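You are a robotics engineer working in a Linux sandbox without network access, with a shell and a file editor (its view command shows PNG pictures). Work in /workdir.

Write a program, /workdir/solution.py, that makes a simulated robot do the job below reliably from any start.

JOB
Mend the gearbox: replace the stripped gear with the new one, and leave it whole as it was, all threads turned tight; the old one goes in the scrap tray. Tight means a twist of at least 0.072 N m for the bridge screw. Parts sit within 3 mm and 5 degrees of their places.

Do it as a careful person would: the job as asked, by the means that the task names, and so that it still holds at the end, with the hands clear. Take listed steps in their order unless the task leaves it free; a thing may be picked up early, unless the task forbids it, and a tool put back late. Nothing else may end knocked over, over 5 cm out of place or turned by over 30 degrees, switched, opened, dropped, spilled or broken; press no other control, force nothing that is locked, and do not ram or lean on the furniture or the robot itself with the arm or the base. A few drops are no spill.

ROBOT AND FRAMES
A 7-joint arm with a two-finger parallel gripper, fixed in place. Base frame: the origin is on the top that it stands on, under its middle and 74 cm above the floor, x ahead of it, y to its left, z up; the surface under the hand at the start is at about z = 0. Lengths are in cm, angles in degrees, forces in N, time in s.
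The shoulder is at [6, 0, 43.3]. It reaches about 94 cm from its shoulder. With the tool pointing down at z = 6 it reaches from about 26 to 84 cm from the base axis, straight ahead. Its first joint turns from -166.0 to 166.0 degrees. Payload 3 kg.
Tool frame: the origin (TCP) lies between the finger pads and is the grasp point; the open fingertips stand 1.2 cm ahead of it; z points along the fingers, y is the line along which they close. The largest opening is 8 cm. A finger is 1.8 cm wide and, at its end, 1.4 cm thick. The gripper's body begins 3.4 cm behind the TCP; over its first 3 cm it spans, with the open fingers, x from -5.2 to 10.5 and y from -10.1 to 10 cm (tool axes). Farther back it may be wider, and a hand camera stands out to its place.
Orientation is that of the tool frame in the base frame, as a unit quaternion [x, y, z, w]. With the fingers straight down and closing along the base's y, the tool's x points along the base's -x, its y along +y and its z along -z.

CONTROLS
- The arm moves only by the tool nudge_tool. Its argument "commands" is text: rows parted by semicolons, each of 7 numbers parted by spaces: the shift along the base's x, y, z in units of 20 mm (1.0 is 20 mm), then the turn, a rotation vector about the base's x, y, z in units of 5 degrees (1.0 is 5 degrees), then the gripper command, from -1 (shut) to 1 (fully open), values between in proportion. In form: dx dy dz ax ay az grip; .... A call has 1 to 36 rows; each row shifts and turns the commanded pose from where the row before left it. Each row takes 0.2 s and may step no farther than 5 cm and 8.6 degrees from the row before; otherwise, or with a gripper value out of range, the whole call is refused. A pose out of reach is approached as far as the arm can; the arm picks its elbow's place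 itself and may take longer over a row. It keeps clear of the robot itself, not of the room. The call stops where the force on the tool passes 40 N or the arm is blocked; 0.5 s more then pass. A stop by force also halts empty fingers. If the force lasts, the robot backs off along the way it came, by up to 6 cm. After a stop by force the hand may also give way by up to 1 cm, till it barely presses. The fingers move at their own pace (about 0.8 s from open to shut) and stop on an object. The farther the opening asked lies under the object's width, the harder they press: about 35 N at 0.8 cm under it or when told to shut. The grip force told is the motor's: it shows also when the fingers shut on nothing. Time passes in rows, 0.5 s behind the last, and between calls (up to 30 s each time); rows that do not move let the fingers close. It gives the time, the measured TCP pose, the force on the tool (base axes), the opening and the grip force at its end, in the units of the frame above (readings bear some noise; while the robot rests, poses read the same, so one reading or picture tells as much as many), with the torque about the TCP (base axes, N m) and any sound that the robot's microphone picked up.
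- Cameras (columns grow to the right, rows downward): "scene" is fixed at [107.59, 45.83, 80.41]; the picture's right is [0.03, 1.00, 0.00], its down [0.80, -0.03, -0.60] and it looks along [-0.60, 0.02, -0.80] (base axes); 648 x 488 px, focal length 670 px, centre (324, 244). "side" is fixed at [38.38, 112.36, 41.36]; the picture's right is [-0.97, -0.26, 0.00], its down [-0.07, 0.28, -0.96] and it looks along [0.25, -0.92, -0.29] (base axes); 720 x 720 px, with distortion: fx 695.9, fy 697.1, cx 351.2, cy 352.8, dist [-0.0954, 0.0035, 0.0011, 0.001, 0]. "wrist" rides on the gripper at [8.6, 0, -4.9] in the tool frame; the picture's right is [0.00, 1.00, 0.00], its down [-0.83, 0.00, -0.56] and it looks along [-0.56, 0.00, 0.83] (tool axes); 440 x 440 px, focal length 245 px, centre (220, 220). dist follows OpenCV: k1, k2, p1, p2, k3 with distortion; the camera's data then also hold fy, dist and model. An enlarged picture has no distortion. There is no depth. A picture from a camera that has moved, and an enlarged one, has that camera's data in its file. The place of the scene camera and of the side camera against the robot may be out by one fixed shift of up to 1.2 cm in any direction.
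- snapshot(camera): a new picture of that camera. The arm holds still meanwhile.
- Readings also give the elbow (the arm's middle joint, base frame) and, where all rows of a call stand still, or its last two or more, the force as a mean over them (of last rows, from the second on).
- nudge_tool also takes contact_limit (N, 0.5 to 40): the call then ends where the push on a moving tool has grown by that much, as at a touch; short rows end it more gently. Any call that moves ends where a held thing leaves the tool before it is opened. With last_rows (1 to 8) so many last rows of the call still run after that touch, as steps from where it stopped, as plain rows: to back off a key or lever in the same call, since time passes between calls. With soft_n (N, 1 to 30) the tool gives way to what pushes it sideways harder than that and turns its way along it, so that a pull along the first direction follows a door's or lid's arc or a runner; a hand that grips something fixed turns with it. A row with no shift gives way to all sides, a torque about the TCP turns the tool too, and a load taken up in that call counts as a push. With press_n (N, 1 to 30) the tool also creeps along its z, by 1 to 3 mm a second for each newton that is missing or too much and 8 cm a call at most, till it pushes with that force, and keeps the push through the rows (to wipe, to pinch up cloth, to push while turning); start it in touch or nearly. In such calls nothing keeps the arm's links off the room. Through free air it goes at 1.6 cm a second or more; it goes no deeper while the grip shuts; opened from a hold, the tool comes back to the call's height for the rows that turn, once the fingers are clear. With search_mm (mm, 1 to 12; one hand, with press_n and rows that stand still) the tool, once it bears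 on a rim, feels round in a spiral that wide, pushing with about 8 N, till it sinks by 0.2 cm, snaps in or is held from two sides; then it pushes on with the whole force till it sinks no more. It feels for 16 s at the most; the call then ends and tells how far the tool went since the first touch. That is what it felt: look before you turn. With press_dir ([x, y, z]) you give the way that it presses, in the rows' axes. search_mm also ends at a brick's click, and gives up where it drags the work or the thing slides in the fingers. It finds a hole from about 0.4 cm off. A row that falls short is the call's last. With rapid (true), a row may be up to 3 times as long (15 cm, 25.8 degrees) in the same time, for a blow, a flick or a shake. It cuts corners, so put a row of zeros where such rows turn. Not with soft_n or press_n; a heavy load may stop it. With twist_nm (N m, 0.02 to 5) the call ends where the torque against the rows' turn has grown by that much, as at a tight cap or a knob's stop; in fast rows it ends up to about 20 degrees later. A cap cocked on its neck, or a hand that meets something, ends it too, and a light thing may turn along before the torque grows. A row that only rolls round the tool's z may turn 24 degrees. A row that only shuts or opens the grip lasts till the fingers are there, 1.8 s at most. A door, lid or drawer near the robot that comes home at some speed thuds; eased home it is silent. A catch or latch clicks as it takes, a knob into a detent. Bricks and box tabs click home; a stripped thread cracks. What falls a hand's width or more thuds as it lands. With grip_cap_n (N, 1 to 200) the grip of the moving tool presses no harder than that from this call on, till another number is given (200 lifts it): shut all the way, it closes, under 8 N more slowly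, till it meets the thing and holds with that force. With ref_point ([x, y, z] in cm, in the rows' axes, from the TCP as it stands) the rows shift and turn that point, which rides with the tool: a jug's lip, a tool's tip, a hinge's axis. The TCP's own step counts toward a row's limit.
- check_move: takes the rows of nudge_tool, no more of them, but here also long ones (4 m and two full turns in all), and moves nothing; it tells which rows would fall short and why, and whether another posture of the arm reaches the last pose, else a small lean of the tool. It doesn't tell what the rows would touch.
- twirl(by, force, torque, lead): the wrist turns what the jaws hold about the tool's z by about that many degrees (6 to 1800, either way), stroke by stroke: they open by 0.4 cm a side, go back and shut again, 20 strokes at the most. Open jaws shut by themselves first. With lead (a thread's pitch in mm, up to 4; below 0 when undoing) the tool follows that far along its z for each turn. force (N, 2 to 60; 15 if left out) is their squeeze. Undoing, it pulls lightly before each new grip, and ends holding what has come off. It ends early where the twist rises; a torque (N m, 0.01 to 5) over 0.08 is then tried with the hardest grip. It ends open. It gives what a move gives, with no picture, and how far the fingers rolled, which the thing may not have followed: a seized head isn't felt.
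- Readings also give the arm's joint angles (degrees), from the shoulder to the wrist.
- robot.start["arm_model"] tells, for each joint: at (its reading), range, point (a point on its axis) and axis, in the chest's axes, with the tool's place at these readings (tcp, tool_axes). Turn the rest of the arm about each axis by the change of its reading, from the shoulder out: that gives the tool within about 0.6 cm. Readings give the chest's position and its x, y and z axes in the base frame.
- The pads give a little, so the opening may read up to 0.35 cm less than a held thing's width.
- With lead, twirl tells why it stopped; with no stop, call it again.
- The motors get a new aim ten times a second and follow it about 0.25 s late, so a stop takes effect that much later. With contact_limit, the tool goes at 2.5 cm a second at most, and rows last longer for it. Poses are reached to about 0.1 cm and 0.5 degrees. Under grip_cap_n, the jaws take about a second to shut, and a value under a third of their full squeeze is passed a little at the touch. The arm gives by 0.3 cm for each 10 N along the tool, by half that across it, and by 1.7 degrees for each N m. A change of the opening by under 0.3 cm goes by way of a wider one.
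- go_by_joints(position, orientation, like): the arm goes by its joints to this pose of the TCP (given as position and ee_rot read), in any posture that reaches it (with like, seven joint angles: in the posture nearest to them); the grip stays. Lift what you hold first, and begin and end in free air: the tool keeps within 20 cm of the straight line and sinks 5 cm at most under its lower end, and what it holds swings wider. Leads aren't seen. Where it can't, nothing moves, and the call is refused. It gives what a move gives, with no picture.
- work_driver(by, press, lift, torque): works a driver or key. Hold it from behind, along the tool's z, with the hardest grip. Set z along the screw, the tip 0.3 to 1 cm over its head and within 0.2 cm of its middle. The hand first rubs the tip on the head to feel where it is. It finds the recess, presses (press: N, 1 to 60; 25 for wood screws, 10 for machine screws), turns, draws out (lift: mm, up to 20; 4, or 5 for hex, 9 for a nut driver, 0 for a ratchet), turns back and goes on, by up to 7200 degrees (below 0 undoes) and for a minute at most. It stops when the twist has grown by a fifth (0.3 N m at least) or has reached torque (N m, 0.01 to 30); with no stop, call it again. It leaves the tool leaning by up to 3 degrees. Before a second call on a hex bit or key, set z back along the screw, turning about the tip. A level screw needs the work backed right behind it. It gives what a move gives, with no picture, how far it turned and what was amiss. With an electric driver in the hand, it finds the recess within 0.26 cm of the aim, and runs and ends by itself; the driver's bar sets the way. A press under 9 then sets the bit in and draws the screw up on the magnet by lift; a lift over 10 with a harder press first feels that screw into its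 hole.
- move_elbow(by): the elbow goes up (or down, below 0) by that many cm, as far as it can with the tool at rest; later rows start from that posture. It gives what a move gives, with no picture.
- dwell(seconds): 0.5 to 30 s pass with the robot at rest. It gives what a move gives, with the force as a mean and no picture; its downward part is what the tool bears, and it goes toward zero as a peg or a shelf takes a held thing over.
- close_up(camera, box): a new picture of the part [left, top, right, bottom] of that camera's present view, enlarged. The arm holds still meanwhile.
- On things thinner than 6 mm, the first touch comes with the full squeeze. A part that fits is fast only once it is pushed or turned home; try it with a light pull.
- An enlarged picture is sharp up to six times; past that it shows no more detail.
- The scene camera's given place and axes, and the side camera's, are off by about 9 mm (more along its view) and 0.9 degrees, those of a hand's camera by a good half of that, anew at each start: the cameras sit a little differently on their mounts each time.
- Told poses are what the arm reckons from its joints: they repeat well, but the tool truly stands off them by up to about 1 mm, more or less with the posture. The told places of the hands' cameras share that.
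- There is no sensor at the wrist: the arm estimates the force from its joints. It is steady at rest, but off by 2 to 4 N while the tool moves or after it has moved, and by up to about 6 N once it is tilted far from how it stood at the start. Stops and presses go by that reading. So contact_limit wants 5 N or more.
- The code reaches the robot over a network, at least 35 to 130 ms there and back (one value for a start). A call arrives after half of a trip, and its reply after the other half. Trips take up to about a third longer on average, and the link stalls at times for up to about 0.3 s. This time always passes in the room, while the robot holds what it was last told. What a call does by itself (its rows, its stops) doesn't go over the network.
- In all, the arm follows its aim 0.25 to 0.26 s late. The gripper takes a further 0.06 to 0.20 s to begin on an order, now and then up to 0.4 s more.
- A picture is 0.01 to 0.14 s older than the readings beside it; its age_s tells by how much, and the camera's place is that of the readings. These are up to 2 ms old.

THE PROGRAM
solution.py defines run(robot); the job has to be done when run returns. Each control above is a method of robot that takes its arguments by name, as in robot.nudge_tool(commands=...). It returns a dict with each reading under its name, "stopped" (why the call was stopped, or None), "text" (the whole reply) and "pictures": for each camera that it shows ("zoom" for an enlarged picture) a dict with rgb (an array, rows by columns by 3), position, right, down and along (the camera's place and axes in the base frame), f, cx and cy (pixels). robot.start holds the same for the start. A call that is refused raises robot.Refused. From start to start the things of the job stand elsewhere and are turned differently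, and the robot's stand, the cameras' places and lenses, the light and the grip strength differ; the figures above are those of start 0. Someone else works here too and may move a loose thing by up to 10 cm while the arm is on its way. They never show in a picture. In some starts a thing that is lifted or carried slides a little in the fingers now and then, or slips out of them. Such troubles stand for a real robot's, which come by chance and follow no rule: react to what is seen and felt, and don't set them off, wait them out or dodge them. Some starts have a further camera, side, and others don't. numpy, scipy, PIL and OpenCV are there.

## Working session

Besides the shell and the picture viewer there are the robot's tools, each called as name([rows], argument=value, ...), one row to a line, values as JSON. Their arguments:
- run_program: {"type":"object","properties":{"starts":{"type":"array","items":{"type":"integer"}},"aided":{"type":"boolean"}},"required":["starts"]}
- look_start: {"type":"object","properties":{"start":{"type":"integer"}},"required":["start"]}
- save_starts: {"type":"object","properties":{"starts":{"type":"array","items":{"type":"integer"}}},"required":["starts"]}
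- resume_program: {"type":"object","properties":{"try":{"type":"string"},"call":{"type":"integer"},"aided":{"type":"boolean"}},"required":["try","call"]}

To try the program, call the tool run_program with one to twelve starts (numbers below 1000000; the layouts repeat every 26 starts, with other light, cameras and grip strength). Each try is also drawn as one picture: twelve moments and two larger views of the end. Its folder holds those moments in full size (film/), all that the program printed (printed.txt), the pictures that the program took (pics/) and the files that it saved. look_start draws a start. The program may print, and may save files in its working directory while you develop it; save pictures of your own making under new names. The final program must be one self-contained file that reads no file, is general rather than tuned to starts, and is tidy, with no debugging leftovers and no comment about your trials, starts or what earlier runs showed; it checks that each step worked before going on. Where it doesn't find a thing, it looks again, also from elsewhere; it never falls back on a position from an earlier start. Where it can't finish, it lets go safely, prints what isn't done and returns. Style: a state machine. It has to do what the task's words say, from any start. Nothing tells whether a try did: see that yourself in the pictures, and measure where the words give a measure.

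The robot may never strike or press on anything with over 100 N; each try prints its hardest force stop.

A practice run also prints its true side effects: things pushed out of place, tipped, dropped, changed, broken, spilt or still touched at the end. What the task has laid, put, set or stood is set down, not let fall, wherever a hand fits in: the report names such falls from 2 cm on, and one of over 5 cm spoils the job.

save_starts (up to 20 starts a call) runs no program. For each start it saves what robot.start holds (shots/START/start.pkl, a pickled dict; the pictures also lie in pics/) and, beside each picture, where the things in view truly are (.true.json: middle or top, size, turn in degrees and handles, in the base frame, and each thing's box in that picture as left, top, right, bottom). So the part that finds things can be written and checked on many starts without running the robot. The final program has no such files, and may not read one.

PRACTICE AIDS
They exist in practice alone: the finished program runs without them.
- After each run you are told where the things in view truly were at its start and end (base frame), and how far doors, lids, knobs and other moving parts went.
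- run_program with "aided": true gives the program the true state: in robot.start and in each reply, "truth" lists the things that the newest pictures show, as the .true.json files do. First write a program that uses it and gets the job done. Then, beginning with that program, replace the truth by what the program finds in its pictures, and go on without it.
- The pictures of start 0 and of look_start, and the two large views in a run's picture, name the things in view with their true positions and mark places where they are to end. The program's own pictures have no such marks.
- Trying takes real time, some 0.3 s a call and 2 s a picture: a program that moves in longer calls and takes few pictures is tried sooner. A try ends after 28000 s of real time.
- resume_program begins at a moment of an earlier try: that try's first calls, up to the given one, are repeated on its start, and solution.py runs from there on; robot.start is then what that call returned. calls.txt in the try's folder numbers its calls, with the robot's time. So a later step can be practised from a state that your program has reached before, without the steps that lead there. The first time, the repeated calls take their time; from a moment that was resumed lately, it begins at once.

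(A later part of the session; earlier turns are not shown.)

```bash
cd /workdir && cat src/c_vision.py src/d_table.py
```

```text
# ---------------------------------------------------------------- the parts

BRIDGE_HALF = np.array([9.0, 1.2])     # half its length and width
BRIDGE_THICK = 0.6
BRIDGE_SEAT = 7.4                      # height of the posts
SCREW_SPAN = 7.9                       # from the middle shaft to a screw
SHAFT_SPAN = 3.8                       # from the middle shaft to an outer one
SHAFT_TOP = 8.2
WHEEL_TEETH, WHEEL_RADIUS, WHEEL_THICK = 26, 2.8, 0.8
PINION_TEETH, PINION_RADIUS, PINION_TOP = 12, 1.4, 2.2
WHEEL_PITCH, PINION_PITCH = 360.0 / WHEEL_TEETH, 360.0 / PINION_TEETH
HOUSING_HALF, HOUSING_TOP = (10.0, 4.5), 4.1
LITTER_HEIGHT = 3.2                    # of the other things that lie on the table
TRAY_HEIGHT, TRAY_FLOOR = 2.8, 0.4
HEAD_HEIGHT = 0.4
SCREW_SHAPE = ((0.4, 0.4, 0.8), (0.2, -0.8, 0.4))      # radius and ends of the head and the shank
SCREW_SLANT = 45.0                     # of the fingers when they take a lying screw to stand it up


class Pose:
    """A part's place (the middle of its underside; a screw's middle) and its axes."""

    def __init__(self, origin, axes):
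        self.origin, self.axes = np.array(origin, float), np.array(axes, float)

    @classmethod
    def level(cls, origin, yaw):
        return cls(origin, turn(yaw * UP))

    @property
    def yaw(self):
        return bearing(self.axes[:, 0])

    @property
    def tilt(self):
        return float(np.degrees(np.arccos(np.clip(self.axes[2, 2], -1, 1))))

    def __call__(self, points):
        """Points of the part's own frame in the outer frame."""
        return np.asarray(points, float) @ self.axes.T + self.origin

    def local(self, points):
        return (np.asarray(points, float) - self.origin) @ self.axes

    def __matmul__(self, other):
        return Pose(self(other.origin), self.axes @ other.axes)

    def inverse(self):
        return Pose(-self.origin @ self.axes, self.axes.T)

    def moved(self, shift=(0, 0, 0), spin=(0, 0, 0)):
        """Shifted along and turned about its own axes."""
        return self @ Pose(shift, turn(spin))


class Part:
    """A loose part: how far above its place the fingertips take it, how wide it is there, half its
    length, its seat in the gearbox, the turn after which it looks the same, the ranges of its
    tints against the table's, and how it rests on the table."""

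    def __init__(self, name, tip, width, radius, seat, symmetry, colour=None, rest=Pose.level((0, 0, 0), 0)):
        self.name, self.tip, self.width, self.radius = name, tip, width, radius
        self.seat, self.symmetry, self.colour, self.rest = np.array(seat, float), symmetry, colour, rest


BRIDGE = Part("bridge", 0.1, 2.35, BRIDGE_HALF[0], (0, 0, BRIDGE_SEAT), 180.0)
BRASS = Part("brass gear", 0.97, 2.16, WHEEL_RADIUS, (SHAFT_SPAN, 0, 5.3), WHEEL_PITCH,
             ((0.04, 0.3), (0.22, 0.9), (-1.2, 0.6)))
OLD = Part("stripped gear", 2.3, 1.5, WHEEL_RADIUS, (0, 0, 4.2), 180.0,
           ((-0.14, 0.3), (-0.3, -0.03), (-1.7, -0.55)))
NEW = Part("new gear", 2.3, 1.5, WHEEL_RADIUS, (0, 0, 4.2), 180.0,
           ((-0.12, -0.02), (-0.24, -0.08), (-0.45, 0.8)))
SCREW = Part("screw", -0.27, 0.76, 0.8, (SCREW_SPAN, 0, 8.45), 360.0, rest=Pose(0.3 * UP, turn((0, -77, 0))))


# ---------------------------------------------------------------- pictures

class View:
    """A picture with its camera, whose told pose is corrected by mount (in its own axes) and by
    shift (in the base frame)."""

    def __init__(self, picture, mount=np.zeros(6), shift=np.zeros(3)):
        self.rgb = cv2.GaussianBlur(np.asarray(picture["rgb"], np.float32), (0, 0), 0.6)
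        told = np.column_stack([picture["right"], picture["down"], picture["along"]])
        self.told = Pose(picture["position"] + shift, Rotation.from_matrix(told).as_matrix())
        self.focal = picture["f"]
        self.centre = np.array([picture["cx"], picture["cy"]]) - 0.5
        self.correct(mount)

    def correct(self, mount):
        self.camera = self.told.moved(mount[:3], mount[3:])

    def project(self, points):
        local = self.camera.local(points)
        return local[..., :2] / np.maximum(local[..., 2:], 1e-3) * self.focal + self.centre

    def on_plane(self, pixels, z):
        """Where the rays of these pixels meet the level plane at z."""
        flat = (np.asarray(pixels, float) - self.centre) / self.focal
        rays = np.concatenate([flat, np.ones_like(flat[..., :1])], -1) @ self.camera.axes.T
        drop = np.minimum(rays[..., 2:], -1e-3)
        return self.camera.origin + rays * (z - self.camera.origin[2]) / drop

    def shows(self, pixels, margin=1.0):
        size = np.array(self.rgb.shape[1::-1]) - 1
        return np.all((pixels >= margin) & (pixels <= size - margin), axis=-1)

    def scale(self, point):
        """Pixels per cm at a point."""
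        return self.focal / self.camera.local(point)[2]

    def blue(self):
        red, green, blue = np.moveaxis(self.rgb, -1, 0)
        return blue - (red + green) / 2

    def tints(self):
        """Redness, yellowness and brightness, as logarithms."""
        red, green, blue = np.moveaxis(np.log(self.rgb + 6.0), -1, 0)
        return (cv2.GaussianBlur(red - green, (0, 0), 0.8), cv2.GaussianBlur(green - blue, (0, 0), 0.8),
                np.log(self.rgb.mean(-1) + 6.0))


class Eye:
    """The wrist camera."""

    def __init__(self, robot, arm):
        self.robot, self.arm = robot, arm
        self.mount, self.shift = np.zeros(6), np.zeros(3)
        self.wide = View(robot.start["pictures"]["wrist"])
        self.place = arm.pose.inverse() @ self.wide.told

    def look(self, middle=None, radius=None):
        """The whole view, or an enlarged one of a ball."""
        size = len(self.wide.rgb)
        corner, side = np.zeros(2), size
        if middle is not None:
            self.wide.told = self.arm.pose @ self.place
            self.wide.correct(self.mount)
            side = min(size, 2.4 * radius * self.wide.scale(middle))
            corner = np.clip(self.wide.project(middle) - side / 2, 0, size - side)
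        box = [int(value) for value in (*corner, *(corner + side))]
        return View(self.robot.close_up(camera="wrist", box=box)["pictures"]["zoom"],
                    self.mount, self.shift)


def sample(image, pixels):
    return ndimage.map_coordinates(image, [pixels[..., 1], pixels[..., 0]], order=1, mode="nearest")


def blobs(mask, least):
    """The pixels (column, row) of each connected patch of a mask."""
    count, labels, stats, _ = cv2.connectedComponentsWithStats(mask.astype(np.uint8))
    return [np.argwhere(labels == label)[:, ::-1] for label in range(1, count)
            if stats[label, cv2.CC_STAT_AREA] >= least]


# ---------------------------------------------------------------- the bridge

def spot_bars(view, z):
    """The ends of the blue bars that could be the bridge, taken to lie at z; the best match first."""
    blue = view.blue()
    mask = (blue > 25) & (blue > 0.42 * view.rgb[..., 2])
    mask = cv2.morphologyEx(mask.astype(np.uint8), cv2.MORPH_CLOSE, np.ones((3, 3), np.uint8))
    found = []
    for pixels in blobs(mask, 120):
        points = view.on_plane(pixels, z + BRIDGE_THICK / 2)
        middle, (length, width), yaw = cv2.minAreaRect(points[:, :2].astype(np.float32))
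        if length < width:
            length, width, yaw = width, length, yaw + 90
        middle = at_height(middle, points[0, 2])
        misfit = abs(length - 2 * BRIDGE_HALF[0] - 0.3) + 2 * abs(width - 2 * BRIDGE_HALF[1] - 0.4)
        if misfit < (3.0 if z else 8.0) and reach(middle) < 95:
            found.append((misfit, middle + np.outer((-0.5, 0.5), length * unit(yaw))))
    return [ends for _, ends in sorted(found, key=lambda item: item[0])]


def bridge_between(ends, roll=0.0):
    """The bridge's pose with the middles of its end faces at these points."""
    along = ends[1] - ends[0]
    pitch = np.degrees(np.arcsin(along[2] / np.linalg.norm(along)))
    centre = Pose.level(ends.mean(0), bearing(along)).moved(spin=(0, -pitch, 0)).moved(spin=(roll, 0, 0))
    return centre.moved(-BRIDGE_THICK / 2 * UP)


def bridge_outline(view, pose, reach):
    """Pair points of the bridge's outline with the blue edges within reach (cm) of them.

    Gives the points (bridge frame), the edges' pixels, their normals and the share that was found.
    """
    corners = np.array([[x * BRIDGE_HALF[0], y * BRIDGE_HALF[1], z]
                        for x in (-1, 1) for y in (-1, 1) for z in (0.0, BRIDGE_THICK)])
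    flat = view.project(pose(corners))
    hull = ConvexHull(flat).vertices
    points, normals = [], []
    for first, second in zip(hull, np.roll(hull, -1)):
        length = np.linalg.norm(corners[second] - corners[first])
        if length > 1.0:
            parts = np.linspace(0.25 / length, 1 - 0.25 / length, 40 if length > 5 else 14)[:, None]
            along = (flat[second] - flat[first]) / np.linalg.norm(flat[second] - flat[first])
            points.append(corners[first] + parts * (corners[second] - corners[first]))
            normals.append(np.tile([along[1], -along[0]], (len(parts), 1)))
    points, normals = np.concatenate(points), np.concatenate(normals)
    pixels = view.project(pose(points))
    span = max(3.0, reach * view.scale(pose.origin))
    offsets = np.arange(-span - 3, span + 3.01, 0.5)
    profiles = sample(view.blue(), pixels[:, None] + offsets[:, None] * normals[:, None])
    drops = profiles[:, :-4] - profiles[:, 4:]
    inner, outer = profiles[:, :-12], profiles[:, 12:]
    real = (inner > 25) & (outer < 0.35 * inner)
    best = np.argmax(np.where(real, drops[:, 4:-4], -1), axis=1)
    rows = np.arange(len(points))
    near = best[:, None] + 4 + np.arange(-4, 5)
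    weights = np.maximum(drops[rows[:, None], near], 1e-3) ** 2
    edges = pixels + normals * ((weights * offsets[near + 2]).sum(1) / weights.sum(1))[:, None]
    good = real[rows, best] & view.shows(edges, 3.0)
    return points[good], edges[good], normals[good], good.mean()


def fit_bridge(views, posed, spreads, reaches=(1.0, 0.4, 0.15, 0.15)):
    """Fit numbers, each within about its spread of zero, so that the bridge posed(numbers)
    matches its outline in all views.  Gives them and the share of the outline that agrees."""
    numbers = np.zeros(len(spreads))
    for reach in reaches:
        pose = posed(numbers)
        pairs = [bridge_outline(view, pose, reach) for view in views]

        def gaps(trial):
            pose = posed(trial)
            return np.concatenate([((view.project(pose(points)) - edges) * normals).sum(1)
                                   for view, (points, edges, normals, _) in zip(views, pairs)])

        numbers = least_squares(lambda trial: np.append(gaps(trial), trial / spreads), numbers,
                                loss="soft_l1" if reach > 0.3 else "cauchy", x_scale=spreads).x
    final = gaps(numbers)
    agree = np.mean([pair[3] for pair in pairs]) * (np.abs(final) < 1.5).mean() if len(final) else 0.0
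    return numbers, agree


def locate_bridge(views, roughs, spreads=(2.0, 2.0, 0.001, 0.001, 0.001, 10.0), least=0.6):
    """The bridge's pose within about these shifts and turns of one of some rough ones, or None."""
    best = None
    for rough in roughs:
        numbers, agree = fit_bridge(views, lambda trial: rough.moved(trial[:3], trial[3:]), np.array(spreads))
        if agree > least:
            best, least = rough.moved(numbers[:3], numbers[3:]), agree
    return best


def locate_fallen_bridge(views, ends):
    """The bridge's pose however it lies, from two views of which the first shows it between ends."""
    rays = [[views[0].on_plane(pixel, z) for z in np.arange(0.3, 9.0, 0.3)] for pixel in views[0].project(ends)]
    pairs = np.array([(first, second) for first in rays[0] for second in rays[1]])
    lines = pairs[:, :1] + np.linspace(0.03, 0.97, 20)[:, None] * np.diff(pairs, axis=1)
    depth = ndimage.distance_transform_edt(views[1].blue() > 25) / views[1].scale(ends.mean(0))
    misfit = np.abs(np.linalg.norm(pairs[:, 1] - pairs[:, 0], axis=1) - 2 * BRIDGE_HALF[0] - 0.3)
    best = pairs[np.argmax(sample(depth, views[1].project(lines)).mean(1) - 0.1 * misfit)]
    return locate_bridge(views, [bridge_between(best, roll) for roll in (0.0, 45.0, 90.0, -45.0)],
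                         (1.0, 1.0, 1.0, 20.0, 5.0, 5.0))


def calibrate(views, rough):
    """The camera's mount and the bridge's pose from views all round it, or None."""
    def posed(numbers):
        for view in views:
            view.correct(numbers[3:])
        return rough.moved([*numbers[:2], 0.0], numbers[2] * UP)

    numbers, agree = fit_bridge(views, posed, np.array([2.0, 2.0, 10.0] + [1.0] * 6),
                                reaches=(1.8, 1.0, 0.4, 0.15, 0.15))
    return (numbers[3:], posed(numbers)) if agree > 0.7 else None


# ---------------------------------------------------------------- the table and the gears

def disc(radius, cell):
    steps = np.arange(-round(radius / cell), round(radius / cell) + 1) * cell
    return steps[:, None] + 1j * steps[None]


def without_specks(mask, least):
    labels, _ = ndimage.label(mask, np.ones((3, 3)))
    return mask & (np.bincount(labels.ravel())[labels] >= least)


def box_points(xs, ys, z):
    """Points about 1 cm apart over a level rectangle."""
    across = [np.linspace(low, high, int(np.ceil(high - low)) + 1) for low, high in (xs, ys)]
    return np.array([[x, y, z] for x in across[0] for y in across[1]])


HAND = np.concatenate([box_points((-2.6, 2.6), (-10.2, 10.2), -3.4),      # its underside and its back
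                       box_points((-5.4, -2.6), (-3.0, 3.0), -5.0),
                       box_points((2.6, 11.0), (-2.0, 2.0), -5.0),
                       [[-5.5, y, z] for y in (-3, 0, 3) for z in range(-21, -6, 2)]])


def grip_pose(part, place, heading, slant=0.0):
    """The tool's pose for a part standing at place, the fingers leaning toward the camera by slant."""
    axes = tool_axes(heading, slant * unit(heading))
    tips = place + (part.tip + FINGER_WIDTH / 2 * np.sin(np.radians(slant))) * UP
    return Pose(tips - FINGERTIP * axes[:, 2], axes)


class TableMap:
    """The table round the gearbox as a view from above shows it, in cells along the gearbox's axes."""

    CELL = 0.25
    X, Y = np.meshgrid(np.arange(-44.0, 44.0, CELL), np.arange(-34.0, 34.0, CELL), indexing="ij")

    def __init__(self, view, gearbox):
        self.view, self.gearbox = view, gearbox
        self.points = gearbox(np.stack([self.X, self.Y, 0 * self.X], -1))
        self.seen = view.shows(view.project(self.points))
        self.table = np.zeros(3)
        cells = self.colours(0.0)[:, self.seen & self.within(26.0, 19.0)]
        self.table = np.median(cells[:, np.abs(cells[1] - np.median(cells[1])) < 0.08], axis=1)
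        taken = self.taken()
        self.room = self.distance(taken)
        self.inland = self.distance(self.distance(~taken) > 7.5) - 7.5
        self.open = ((self.inland > 1.0) & ~self.within(*HOUSING_HALF)).astype(float)
        self.heights = np.max([LITTER_HEIGHT * (self.room < 1.0),
                               HOUSING_TOP * self.within(*np.add(HOUSING_HALF, 1.0)),
                               (BRASS.seat[2] + WHEEL_THICK) * self.within(7.5, WHEEL_RADIUS + 1.0),
                               SHAFT_TOP * self.within(*(BRIDGE_HALF + 1.0))], axis=0)

    def within(self, half_length, half_width):
        return (np.abs(self.X) <= half_length) & (np.abs(self.Y) <= half_width)

    def distance(self, mask):
        return ndimage.distance_transform_edt(~mask) * self.CELL

    def at(self, layer, points):
        """A layer's values under points of the base frame."""
        local = self.gearbox.local(points)
        return sample(layer, (local[..., 1::-1] - [self.Y[0, 0], self.X[0, 0]]) / self.CELL)

    def colours(self, z):
        """Redness, yellowness and brightness, against the table's, of what lies at height z."""
        pixels = self.view.project(self.points + z * UP)
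        return np.array([sample(image, pixels) - table
                         for image, table in zip(self.view.tints(), self.table)])

    def taken(self):
        """The cells that are not seen to be bare table."""
        red, yellow, bright = self.colours(0.0)
        lines = np.abs(bright - cv2.medianBlur(bright.astype(np.float32), 5)) > 0.1
        odd = (np.abs(red) > 0.06) | (np.abs(yellow) > 0.085) | (np.abs(bright + 0.15) > 0.5) | lines
        return ~without_specks(~without_specks(odd, 6) & self.seen, 800)

    def crowding(self, points):
        """How badly the hand's points come near the things on the table or reach beyond it."""
        low = np.maximum(self.at(self.heights, points) + 0.7 - points[..., 2], 0.0)
        beyond = np.clip(1.5 - self.at(self.inland, points), 0.0, 3.0)
        return low.sum(-1) + 0.1 * beyond.sum(-1)

    def parking(self, part, start):
        """The best free place near the gearbox to set a part down, and the tool's heading there,
        which is start to begin with; or None.  A screw is given room for the slanting hand."""
        if part is BRIDGE:
            outline = box_points((-BRIDGE_HALF[0], BRIDGE_HALF[0]), (-BRIDGE_HALF[1], BRIDGE_HALF[1]), 0)
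        else:
            outline = np.array([part.radius * unit(angle) for angle in range(0, 360, 20)])
        outline = np.concatenate([outline, box_points((-1, 1), (-3.5, 3.5), 0)])
        slant, last, farthest = (SCREW_SLANT, 190.0, 64.0) if part is SCREW else (0.0, 350.0, 73.0)
        places = self.points[(self.room > 3.5) & (self.inland > 5.0)][::23]
        places = places[[40.0 < reach(place) < farthest for place in places]]
        reaches = np.array([reach(place) for place in places])
        headings = bearing(self.gearbox.origin - SHOULDER) + np.arange(105.0, last, 10.0)
        best = (np.inf, None)
        for heading in headings if len(places) else []:
            hand = grip_pose(part, part.rest.origin, heading, slant)(HAND)
            room = self.at(self.room, places[:, None] + outline @ turn(heading * UP).T).min(1)
            way = np.maximum(np.linalg.norm(places - self.gearbox.origin, axis=1), 0.4 * abs(heading - start))
            cost = (2 * np.maximum(2.2 - room, 0.0) + self.crowding(places[:, None] + hand)
                    + 0.3 * np.maximum(9.0 - self.at(self.inland, places), 0.0)
                    + 0.1 * np.maximum(reaches - 66.0, 0.0) + 0.1 * way + np.where(room > 0.8, 0.0, np.inf))
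            if cost.min() < best[0]:
                best = (cost.min(), (places[np.argmin(cost)], heading))
        return best[1]

    def block(self, place):
        """Note that something lies at a place that looked free."""
        self.room = np.minimum(self.room, np.linalg.norm(self.points - at_height(place, 0.0), axis=-1) - 4.0)

    def peaks(self, score, least, apart):
        """The places of a layer's highest peaks, the highest first."""
        found = []
        while score.max() > least and len(found) < 4:
            found.append(self.points[np.unravel_index(np.argmax(score), score.shape)])
            score = score * (np.linalg.norm(self.points - found[-1], axis=-1) > apart)
        return found

    def spot_bridges(self):
        """The ends of the blue bars on the table or on the gearbox."""
        return [ends for ends in spot_bars(self.view, 0.0) if self.at(self.inland, ends).mean() > 2.0]

    def spot_screws(self):
        """Where small grey things lie on the table, the clearest first."""
        grey = -self.colours(SCREW.rest.origin[2])[1].astype(np.float32)
        radius = np.abs(disc(1.5, self.CELL))
        around = ndimage.percentile_filter(grey, 80, footprint=(radius > 1.1) & (radius < 1.5))
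        score = cv2.GaussianBlur(grey, (0, 0), 1.0) - around
        return self.peaks(score * self.open * ~self.within(HOUSING_HALF[0] + 3.0, 1.2), 0.03, 1.5)

    def spot_gears(self, gear):
        """Where round patches of this gear's colour lie on the table, the best match first."""
        colours = self.colours(WHEEL_THICK)
        low, high = np.array(gear.colour).T[..., None, None]
        mask = (np.all((colours > low) & (colours < high), axis=0) & self.seen).astype(np.float32)
        radius = np.abs(disc(4.5, self.CELL))
        face, ring = radius < 2.3, (radius > 3.3) & (radius < 4.5)
        score = cv2.filter2D(mask, -1, face / face.sum() - ring / ring.sum()) * self.open
        return self.peaks(score, 0.45, 5.0)


def spot_tray(view, near):
    """The middle of the orange tray's floor, or None if too little of the tray shows."""
    cell = 0.25
    flat = disc(45.0, cell)
    points = at_height(near, TRAY_HEIGHT / 2) + np.stack([flat.real, flat.imag, 0 * flat.real], -1)
    pixels = view.project(points)
    red, yellow, _ = view.tints()
    orange = (sample(red, pixels) > 0.42) & (sample(yellow, pixels) > 0.3) & view.shows(pixels)
    outline = np.zeros(orange.shape, np.uint8)
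    for cells in sorted(blobs(ndimage.binary_opening(orange), 400), key=len)[-1:]:
        cv2.fillConvexPoly(outline, cv2.convexHull(cells.astype(np.int32)), 1)
    room = ndimage.distance_transform_edt(outline) * cell
    if not 4.0 < room.max() < 8.0:
        return None
    return at_height(points[room > room.max() - 0.5].mean(0), TRAY_FLOOR)


def find_teeth(view, image, middle, count, radius, reach):
    """Look for a level ring of teeth with these tips, bright in image, within reach of middle.

    Gives its middle, the heading of one tooth, and how clearly (0 to 1) the teeth stand out.
    """
    cell = 0.04
    kernel, flat = disc(radius, cell), disc(radius + reach, cell)
    ring = (np.abs(kernel) > radius - 0.38) & (np.abs(kernel) < radius - 0.08)
    points = middle + np.stack([flat.real, flat.imag, 0 * flat.real], -1)
    patch = sample(image, view.project(points)).astype(float)

    def mean(values, weights):
        edge = len(kernel) // 2
        return cv2.filter2D(values, -1, weights * ring / ring.sum())[edge:-edge, edge:-edge]

    wave = np.exp(1j * count * np.angle(kernel))
    match = mean(patch, wave.real) + 1j * mean(patch, wave.imag)
    best = np.unravel_index(np.argmax(np.abs(match)), match.shape)
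    peak = np.maximum(np.abs(match) - 0.9 * np.abs(match[best]), 0.0)
    offset = (np.array(ndimage.center_of_mass(peak)) - len(match) // 2) * cell
    spread = np.sqrt(2 * max(mean(patch ** 2, 1.0)[best] - mean(patch, 1.0)[best] ** 2, 1e-4))
    return (middle + at_height(offset, 0.0), np.degrees(np.angle(match[best])) / count,
            2 * np.abs(match[best]) / spread)


def locate_gear(view, gear, rough):
    """The pose of a gear lying near a rough place, or None.  Its x runs through a gap of the
    wheel and, for the new gear, through a tooth of the pinion too."""
    top, tints = rough + WHEEL_THICK * UP, view.tints()
    face = view.project([top + radius * unit(angle) for radius in (1.7, 2.0) for angle in range(0, 360, 10)])
    unlike = np.linalg.norm([(tint - np.median(sample(tint, face))) / spread
                             for tint, spread in zip(tints, (0.3, 0.3, 1.0))], axis=0)
    middle, tooth, clear = find_teeth(view, -np.tanh(unlike), top, WHEEL_TEETH, WHEEL_RADIUS, 2.0)
    gaps = tooth + WHEEL_PITCH * (np.arange(WHEEL_TEETH // 2) + 0.5)
    if gear is NEW:
        _, tooth, _ = find_teeth(view, tints[2], at_height(middle, rough[2] + PINION_TOP),
                                 PINION_TEETH, PINION_RADIUS, 0.08)
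    yaw = gaps[np.argmin(np.abs(wrap(gaps - tooth, PINION_PITCH)))]
    return Pose.level(at_height(middle, rough[2]), yaw) if clear > 0.4 else None


def locate_screw(view, rough):
    """The pose of a screw that lies, or stands on its head, near a rough place; or None."""
    cell, level = 0.04, SCREW.rest.origin[2]
    flat = disc(2.8, cell)
    points = at_height(rough, level) + np.stack([flat.real, flat.imag, 0 * flat.real], -1)
    yellow = sample(view.tints()[1], view.project(points))
    grey = np.clip((np.median(yellow) - yellow) / 0.15, 0.0, 1.0).astype(np.float32)
    circle = np.array([unit(angle) for angle in range(0, 360, 15)])
    poses = [Pose.level(at_height(rough, 0.0), yaw) @ SCREW.rest for yaw in range(0, 360, 4)]
    best, least = None, 0.4
    for pose in poses + [Pose(at_height(rough, SCREW.radius), turn((180, 0, 0)))]:
        shape = np.zeros((81, 81), np.uint8)
        for radius, *ends in SCREW_SHAPE:
            rims = view.project(pose(np.concatenate([radius * circle + z * UP for z in ends])))
            cells = (view.on_plane(rims, level) - rough)[:, 1::-1] / cell + len(shape) // 2
            cv2.fillConvexPoly(shape, cv2.convexHull(np.round(cells).astype(np.int32)), 1)
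        border = cv2.dilate(shape, np.ones((11, 11), np.uint8)) - shape
        score = cv2.filter2D(grey, -1, shape / shape.sum() - border / border.sum()) * (np.abs(flat) < 1.5)
        if score.max() > least:
            offset = flat.flat[np.argmax(score)]
            best, least = Pose(pose.origin + [offset.real, offset.imag, 0.0], pose.axes), score.max()
    return best
```

```bash
cd /workdir && sed -n 1,330p src/f_job.py
```

```text
# ---------------------------------------------------------------- the job

CARRY_HEIGHT = 9.3          # of a held part's underside: clear of the shafts
FREE_HEIGHT = 13.0          # of the TCP of the empty hand
HOVER = 2.0                 # the last stretch of a way down, which is gone slowly
CROSSING_HEIGHT = 34.0      # of the TCP: clear of the standing leaflet
SURVEY_PLACES = ((0, 0, 0), (-16, -6, 0), (16, -6, 0))      # in the gearbox's frame
HEAD_TOUCH = 9.63           # height of the TCP with the shut fingers on a seated screw's head
THREAD_DEPTH = 0.49         # how far a screw rises till its thread lets go
STROKE = (85.0, 365.0)      # headings between which a screw is turned, from the arm's bearing
STROKE_LEAD = 0.08 * (STROKE[1] - STROKE[0]) / 360.0
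TIGHT_PRESS = 33.0          # fingertips that slip on a head under this push twist it by 0.11 N m
ATTEMPTS = 6


class Trouble(Exception):
    """A step did not work."""


class Stuck(Trouble):
    """A part did not come free and has been put back."""


def must(worked, what):
    if not worked:
        raise Trouble(what)


class Screw:
    """A bridge screw: where it stands and the TCP's height at a touch on its seated head."""

    def __init__(self, place):
        self.place, self.seated = place, HEAD_TOUCH
        self.low, self.high = np.add(STROKE, bearing(place - SHOULDER))
        self.tight = True

    def at(self, above):
        return at_height(self.place, self.seated + above)


class Job:
    """The state machine: each state does one step, checks it and names the next state."""

    def __init__(self, robot):
        self.robot = robot
        self.arm = Arm(robot)
        self.eye = Eye(robot, self.arm)
        self.gearbox = self.map = None
        self.screws = []
        self.mounted = {BRIDGE, BRASS, OLD}
        self.part = self.grip = None        # what is held, and its pose in the tool's frame
        self.scrapped = False
        self.last_yaw = {}                  # how each part stood turned when it was last held
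        self.bridge_gap = 0.0               # how far it was last felt to stand above the posts
        self.pinion = 0.0                   # how far the new gear stands turned on its shaft

    def run(self):
        state, visits = self.find_gearbox, Counter()
        while state:
            visits[state] += 1
            if visits[state] > ATTEMPTS:
                state = self.give_up
            try:
                state = state()
            except Trouble as trouble:
                if self.part and not self.holding():
                    trouble = f"the {self.part.name} has slipped out"
                print(f"{state.__name__}: {trouble}")
                self.free_hand()

    # ------------------------------------------------------------ states

    def find_gearbox(self):
        scene = View(self.robot.snapshot(camera="scene")["pictures"]["scene"])
        places = [ends.mean(0) for ends in spot_bars(scene, BRIDGE_SEAT)]
        for place in places + [scene.on_plane(scene.centre, 0.0)]:
            view = self.overlook(place)
            for ends in spot_bars(view, BRIDGE_SEAT):
                if self.measure_gearbox(view, bridge_between(ends)):
                    return self.loosen_screws
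        raise Trouble("the gearbox is not in sight")

    def loosen_screws(self):
        if not self.screws:
            self.feel_screws()
        for screw in self.screws:
            self.unscrew(screw)
        return self.remove_bridge

    def remove_bridge(self):
        try:
            self.take_off(BRIDGE)
        except Stuck:
            print("remove_bridge: a screw still holds the bridge")
            return self.loosen_screws
        return self.remove_brass_gear

    def remove_brass_gear(self):
        self.take_off(BRASS)
        return self.scrap_old_gear

    def scrap_old_gear(self):
        if OLD in self.mounted or not self.check_scrap():
            tray = self.find_tray()
            self.fetch(OLD)
            self.lay_in_tray(tray)
            must(self.check_scrap(), "the stripped gear does not lie in the tray")
        return self.finish if NEW in self.mounted else self.fit_new_gear

    def fit_new_gear(self):
        self.fetch(NEW)
        offset = self.arm.heading - self.held().yaw

        def cost(turned):
            return abs(wrap(turned, PINION_PITCH)) + max(0.0, abs(wrap(turned + offset, 180.0)) - 35.0)

        self.pinion = self.fit_gear(min(WHEEL_PITCH * np.arange(WHEEL_TEETH), key=cost))
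        return self.fit_brass_gear

    def fit_brass_gear(self):
        self.fetch(BRASS)
        meshing = -self.pinion * PINION_TEETH / WHEEL_TEETH
        across = self.held().yaw - self.arm.heading
        self.fit_gear(across + wrap(meshing - across, WHEEL_PITCH))
        return self.fit_bridge

    def fit_bridge(self):
        self.fetch(BRIDGE)
        must(self.held().tilt < 5.0, "the bridge sits askew in the fingers")
        self.insert(self.seat(BRIDGE))
        self.release()
        self.mounted.add(BRIDGE)
        self.bridge_gap = max(self.touch(screw.at(-HEAD_HEIGHT) + 0.26 * (self.gearbox.origin - screw.place),
                                         self.along_bridge(screw.place)) for screw in self.screws)
        must(self.bridge_gap < 0.15, f"the bridge stays {self.bridge_gap:.1f} cm above the posts")
        return self.tighten_screws

    def tighten_screws(self):
        loose = [screw for screw in self.screws if not screw.tight]
        for screw in loose:
            self.screw_in(screw)
        for screw in loose:
            self.tighten(screw)
        return self.finish

    def finish(self):
        if not self.check_scrap():
            return self.scrap_old_gear
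        must(locate_bridge([self.survey().view], [self.seat(BRIDGE)]), "the bridge is not seen in its place")
        print("The gearbox is mended.")
        return None

    def give_up(self):
        steps = {"scrapping the stripped gear": self.scrapped,
                 **{f"fitting the {part.name}": part in self.mounted for part in (NEW, BRASS, BRIDGE)},
                 "tightening the screws": all(screw.tight for screw in self.screws)}
        print("Not done:", ", ".join(step for step, done in steps.items() if not done) or "the last check")
        return None

    # ------------------------------------------------------------ moving

    def cruise(self):
        """The TCP's height for going across; a held part is carried no higher than it has to be."""
        if self.part is None:
            return FREE_HEIGHT
        held = self.held()
        return CARRY_HEIGHT + self.arm.position[2] - held.origin[2] + self.part.radius * abs(held.axes[2, 0])

    def way_up(self):
        """The rows that lead straight up to that height."""
        arm = self.arm
        return arm.plan(at_height(arm.aim, self.cruise()), step=2.0) if arm.aim[2] < self.cruise() - 0.2 else []

    def travel(self, point, heading, lean=(0, 0, 0), width=None):
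        """Go to a point above the work: up, across and down."""
        arm = self.arm
        if arm.aim[2] > CROSSING_HEIGHT - 1.0:
            must(arm.swing(at_height(point, 26.0), heading, lean), "the way is blocked")
        over = at_height(point, max(point[2], self.cruise()))
        rows = self.way_up() + arm.plan(over, heading, lean, width, step=3.2, hold=1)
        if point[2] < over[2] - 0.05:
            rows += arm.plan(point, step=2.0)
        must(arm.send(rows) and arm.settle(), "the way is blocked")

    def lower(self, point, press=0.0):
        """Sink slowly to a point and press on by so many cm; gives how far above it the hand stays."""
        self.arm.move(point - press * UP, step=0.3, hold=2, contact_limit=14)
        return self.arm.position[2] - point[2]

    def touch(self, point, heading):
        """How far above a point the TCP stays when the shut fingers come down on what is there."""
        self.travel(point + 1.3 * UP, heading, width=0.0)
        above = self.lower(point, 0.3)
        self.arm.move(point + max(1.0, above + 0.5) * UP, step=0.7)
        return above

    def along_bridge(self, point):
        return self.arm.headings(point, self.gearbox.yaw, 180.0)[0]

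    # ------------------------------------------------------------ looking

    def overlook(self, point):
        """A view straight down on all that lies round a point."""
        arm, outward = self.arm, bearing(point - SHOULDER)
        place = at_height(point - 10.4 * unit(outward), 36.0)
        if np.linalg.norm(arm.aim - place) > 0.5:
            rows = self.way_up() + arm.plan(at_height(arm.aim, max(arm.aim[2], CROSSING_HEIGHT)), width=8.0)
            must(arm.send(rows) and arm.swing(place, outward + 360, 34 * unit(outward)), "the way is blocked")
        return self.eye.look()

    def survey(self, place=SURVEY_PLACES[0]):
        self.map = TableMap(self.overlook(self.gearbox(place)), self.gearbox)
        return self.map

    def inspect(self, point, radius):
        """An enlarged view from close above of what lies at a point."""
        outward = bearing(point - SHOULDER)
        far = reach(point) > 68.0
        heading = outward + (360 if far else 180)
        self.travel(at_height(point - 5.5 * unit(heading), 14.0), heading,
                    (20 if far else 0) * unit(heading), 8.0)
        return self.eye.look(point, radius)

    def measure_gearbox(self, overview, rough):
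        """Look at the bridge from all sides, which also shows how the camera sits on the hand."""
        outward = bearing(rough.origin - SHOULDER)
        first = outward + 360 + np.clip(wrap(rough.yaw + 90 - outward, 180.0), -15, 15)
        views = [overview]
        for quarter, (back, z) in enumerate([(3.0, 17.0), (0.0, 18.0)] * 2):
            heading = first - 90 * quarter
            self.travel(at_height(rough.origin - back * unit(heading), z), heading)
            views.append(self.eye.look(rough.origin, 10.5))
        result = calibrate(views, rough)
        if result is None:
            return False
        self.eye.mount, bridge = result
        overview.correct(self.eye.mount)
        rims = np.array([[[end * SHAFT_SPAN, side * 1.9, -1.3] for side in (-1, 1)] for end in (1, -1)])
        yellow = sample(overview.tints()[1], overview.project(bridge(rims))).mean(1)
        self.gearbox = Pose.level(at_height(bridge.origin, 0.0), bridge.yaw + 180 * np.argmax(yellow))
        return abs(yellow[0] - yellow[1]) > 0.2

    def spot(self, part):
        """Where a loose part may lie, as seen from one place after another."""
        for place in SURVEY_PLACES:
            table = self.survey(place)
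            if part is BRIDGE:
                yield from table.spot_bridges()
            elif part is SCREW:
                yield from table.spot_screws()
            else:
                yield from [rough for rough in table.spot_gears(part)
                            if locate_gear(self.eye.look(rough, 5.0), part, rough)]

    def find(self, part):
        """A loose part's pose from close above, its x as near as can be to how it was last held;
        None if it is not seen."""
        for rough in self.spot(part):
            if part is BRIDGE:
                pose = (locate_bridge([self.inspect(rough.mean(0), 10.5)], [bridge_between(rough)], least=0.85)
                        or locate_fallen_bridge([self.map.view, self.eye.look()], rough))
            elif part is SCREW:
                pose = locate_screw(self.inspect(rough, 2.5), rough)
            else:
                pose = locate_gear(self.inspect(rough, 5.0), part, rough)
            if pose:
                turned = self.last_yaw.get(part, pose.yaw) - pose.yaw
                return pose.moved(spin=(turned - wrap(turned, part.symmetry)) * UP)
        return None

    def lies_flat(self, part):
        pose = self.find(part)
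        return pose is not None and pose.tilt < 3.0 and pose.origin[2] < 0.3

    def see_bridge_in_hand(self):
        """Correct the grip by how the camera sees the held bridge, which may have slid or tipped."""
        ends = self.held()([[x, 0.0, BRIDGE_THICK / 2] for x in (-BRIDGE_HALF[0], BRIDGE_HALF[0])])
        seen = locate_bridge([self.eye.look()], [bridge_between(ends)], (0.5, 0.2, 0.5, 0.2, 10.0, 1.0))
        if seen: print('in hand',self.held().local(seen.origin).round(2),round(seen.tilt,1),round(wrap(seen.yaw-self.held().yaw),1))
        if seen and np.abs(seen.local(ends).mean(0) - BRIDGE_THICK / 2 * UP).max() + 0.1 * seen.tilt > 0.3:
            self.grip = self.arm.pose.inverse() @ seen

    def find_tray(self):
        for place in SURVEY_PLACES:
            tray = spot_tray(self.survey(place).view, self.gearbox.origin)
            if tray is not None:
                return tray
        raise Trouble("the scrap tray is not in sight")

    def check_scrap(self):
        tray = self.find_tray()
        self.scrapped = any(np.linalg.norm(gear - tray) < 3.6 for gear in self.map.spot_gears(OLD))
        return self.scrapped

    # ------------------------------------------------------------ picking and placing

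    def seat(self, part, turned=0.0):
        return self.gearbox.moved(part.seat, turned * UP)

    def held(self):
        return self.arm.pose @ self.grip

    def holding(self):
        return self.part is not None and abs(self.arm.opening - self.part.width) < 0.35

    def approach(self, part, pose):
        """The heading and the slant at which the hand gets at a part with most room."""
        place = pose.origin
        outward, lean = bearing(place - SHOULDER), lean_to_reach(place)
        if part in (BRIDGE, SCREW) or (part is BRASS and not lean):
            headings = self.arm.headings(place, pose.yaw, 90.0 if part is BRASS else 180.0)
        else:
            headings = outward + np.arange(315.0 if lean else 90.0, 376.0, 5.0)
        ways = [(heading, min(35.0, lean / max(0.01, np.cos(np.radians(heading - outward)))))
                for heading in headings]
        if part is SCREW and reach(place) < 67.0:
            ways += [(heading, SCREW_SLANT) for heading in self.arm.headings(place, pose.yaw)
                     if heading - outward < 270.0]
        return min(ways, key=lambda way: self.map.crowding(grip_pose(part, place, *way)(HAND))
                   + (-3.0 if way[1] == SCREW_SLANT else 0.1 * way[1]) + 0.001 * abs(way[0] - self.arm.heading))

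    def fetch(self, part):
        """Take a part from wherever it lies, or else from its place in the gearbox."""
        pose = None if part in self.mounted else self.find(part)
        if pose and pose.tilt > part.rest.tilt + 55.0:
            self.topple(part, pose)
            pose = self.find(part)
        if pose:
            self.pick(part, pose, *self.approach(part, pose))
        else:
```

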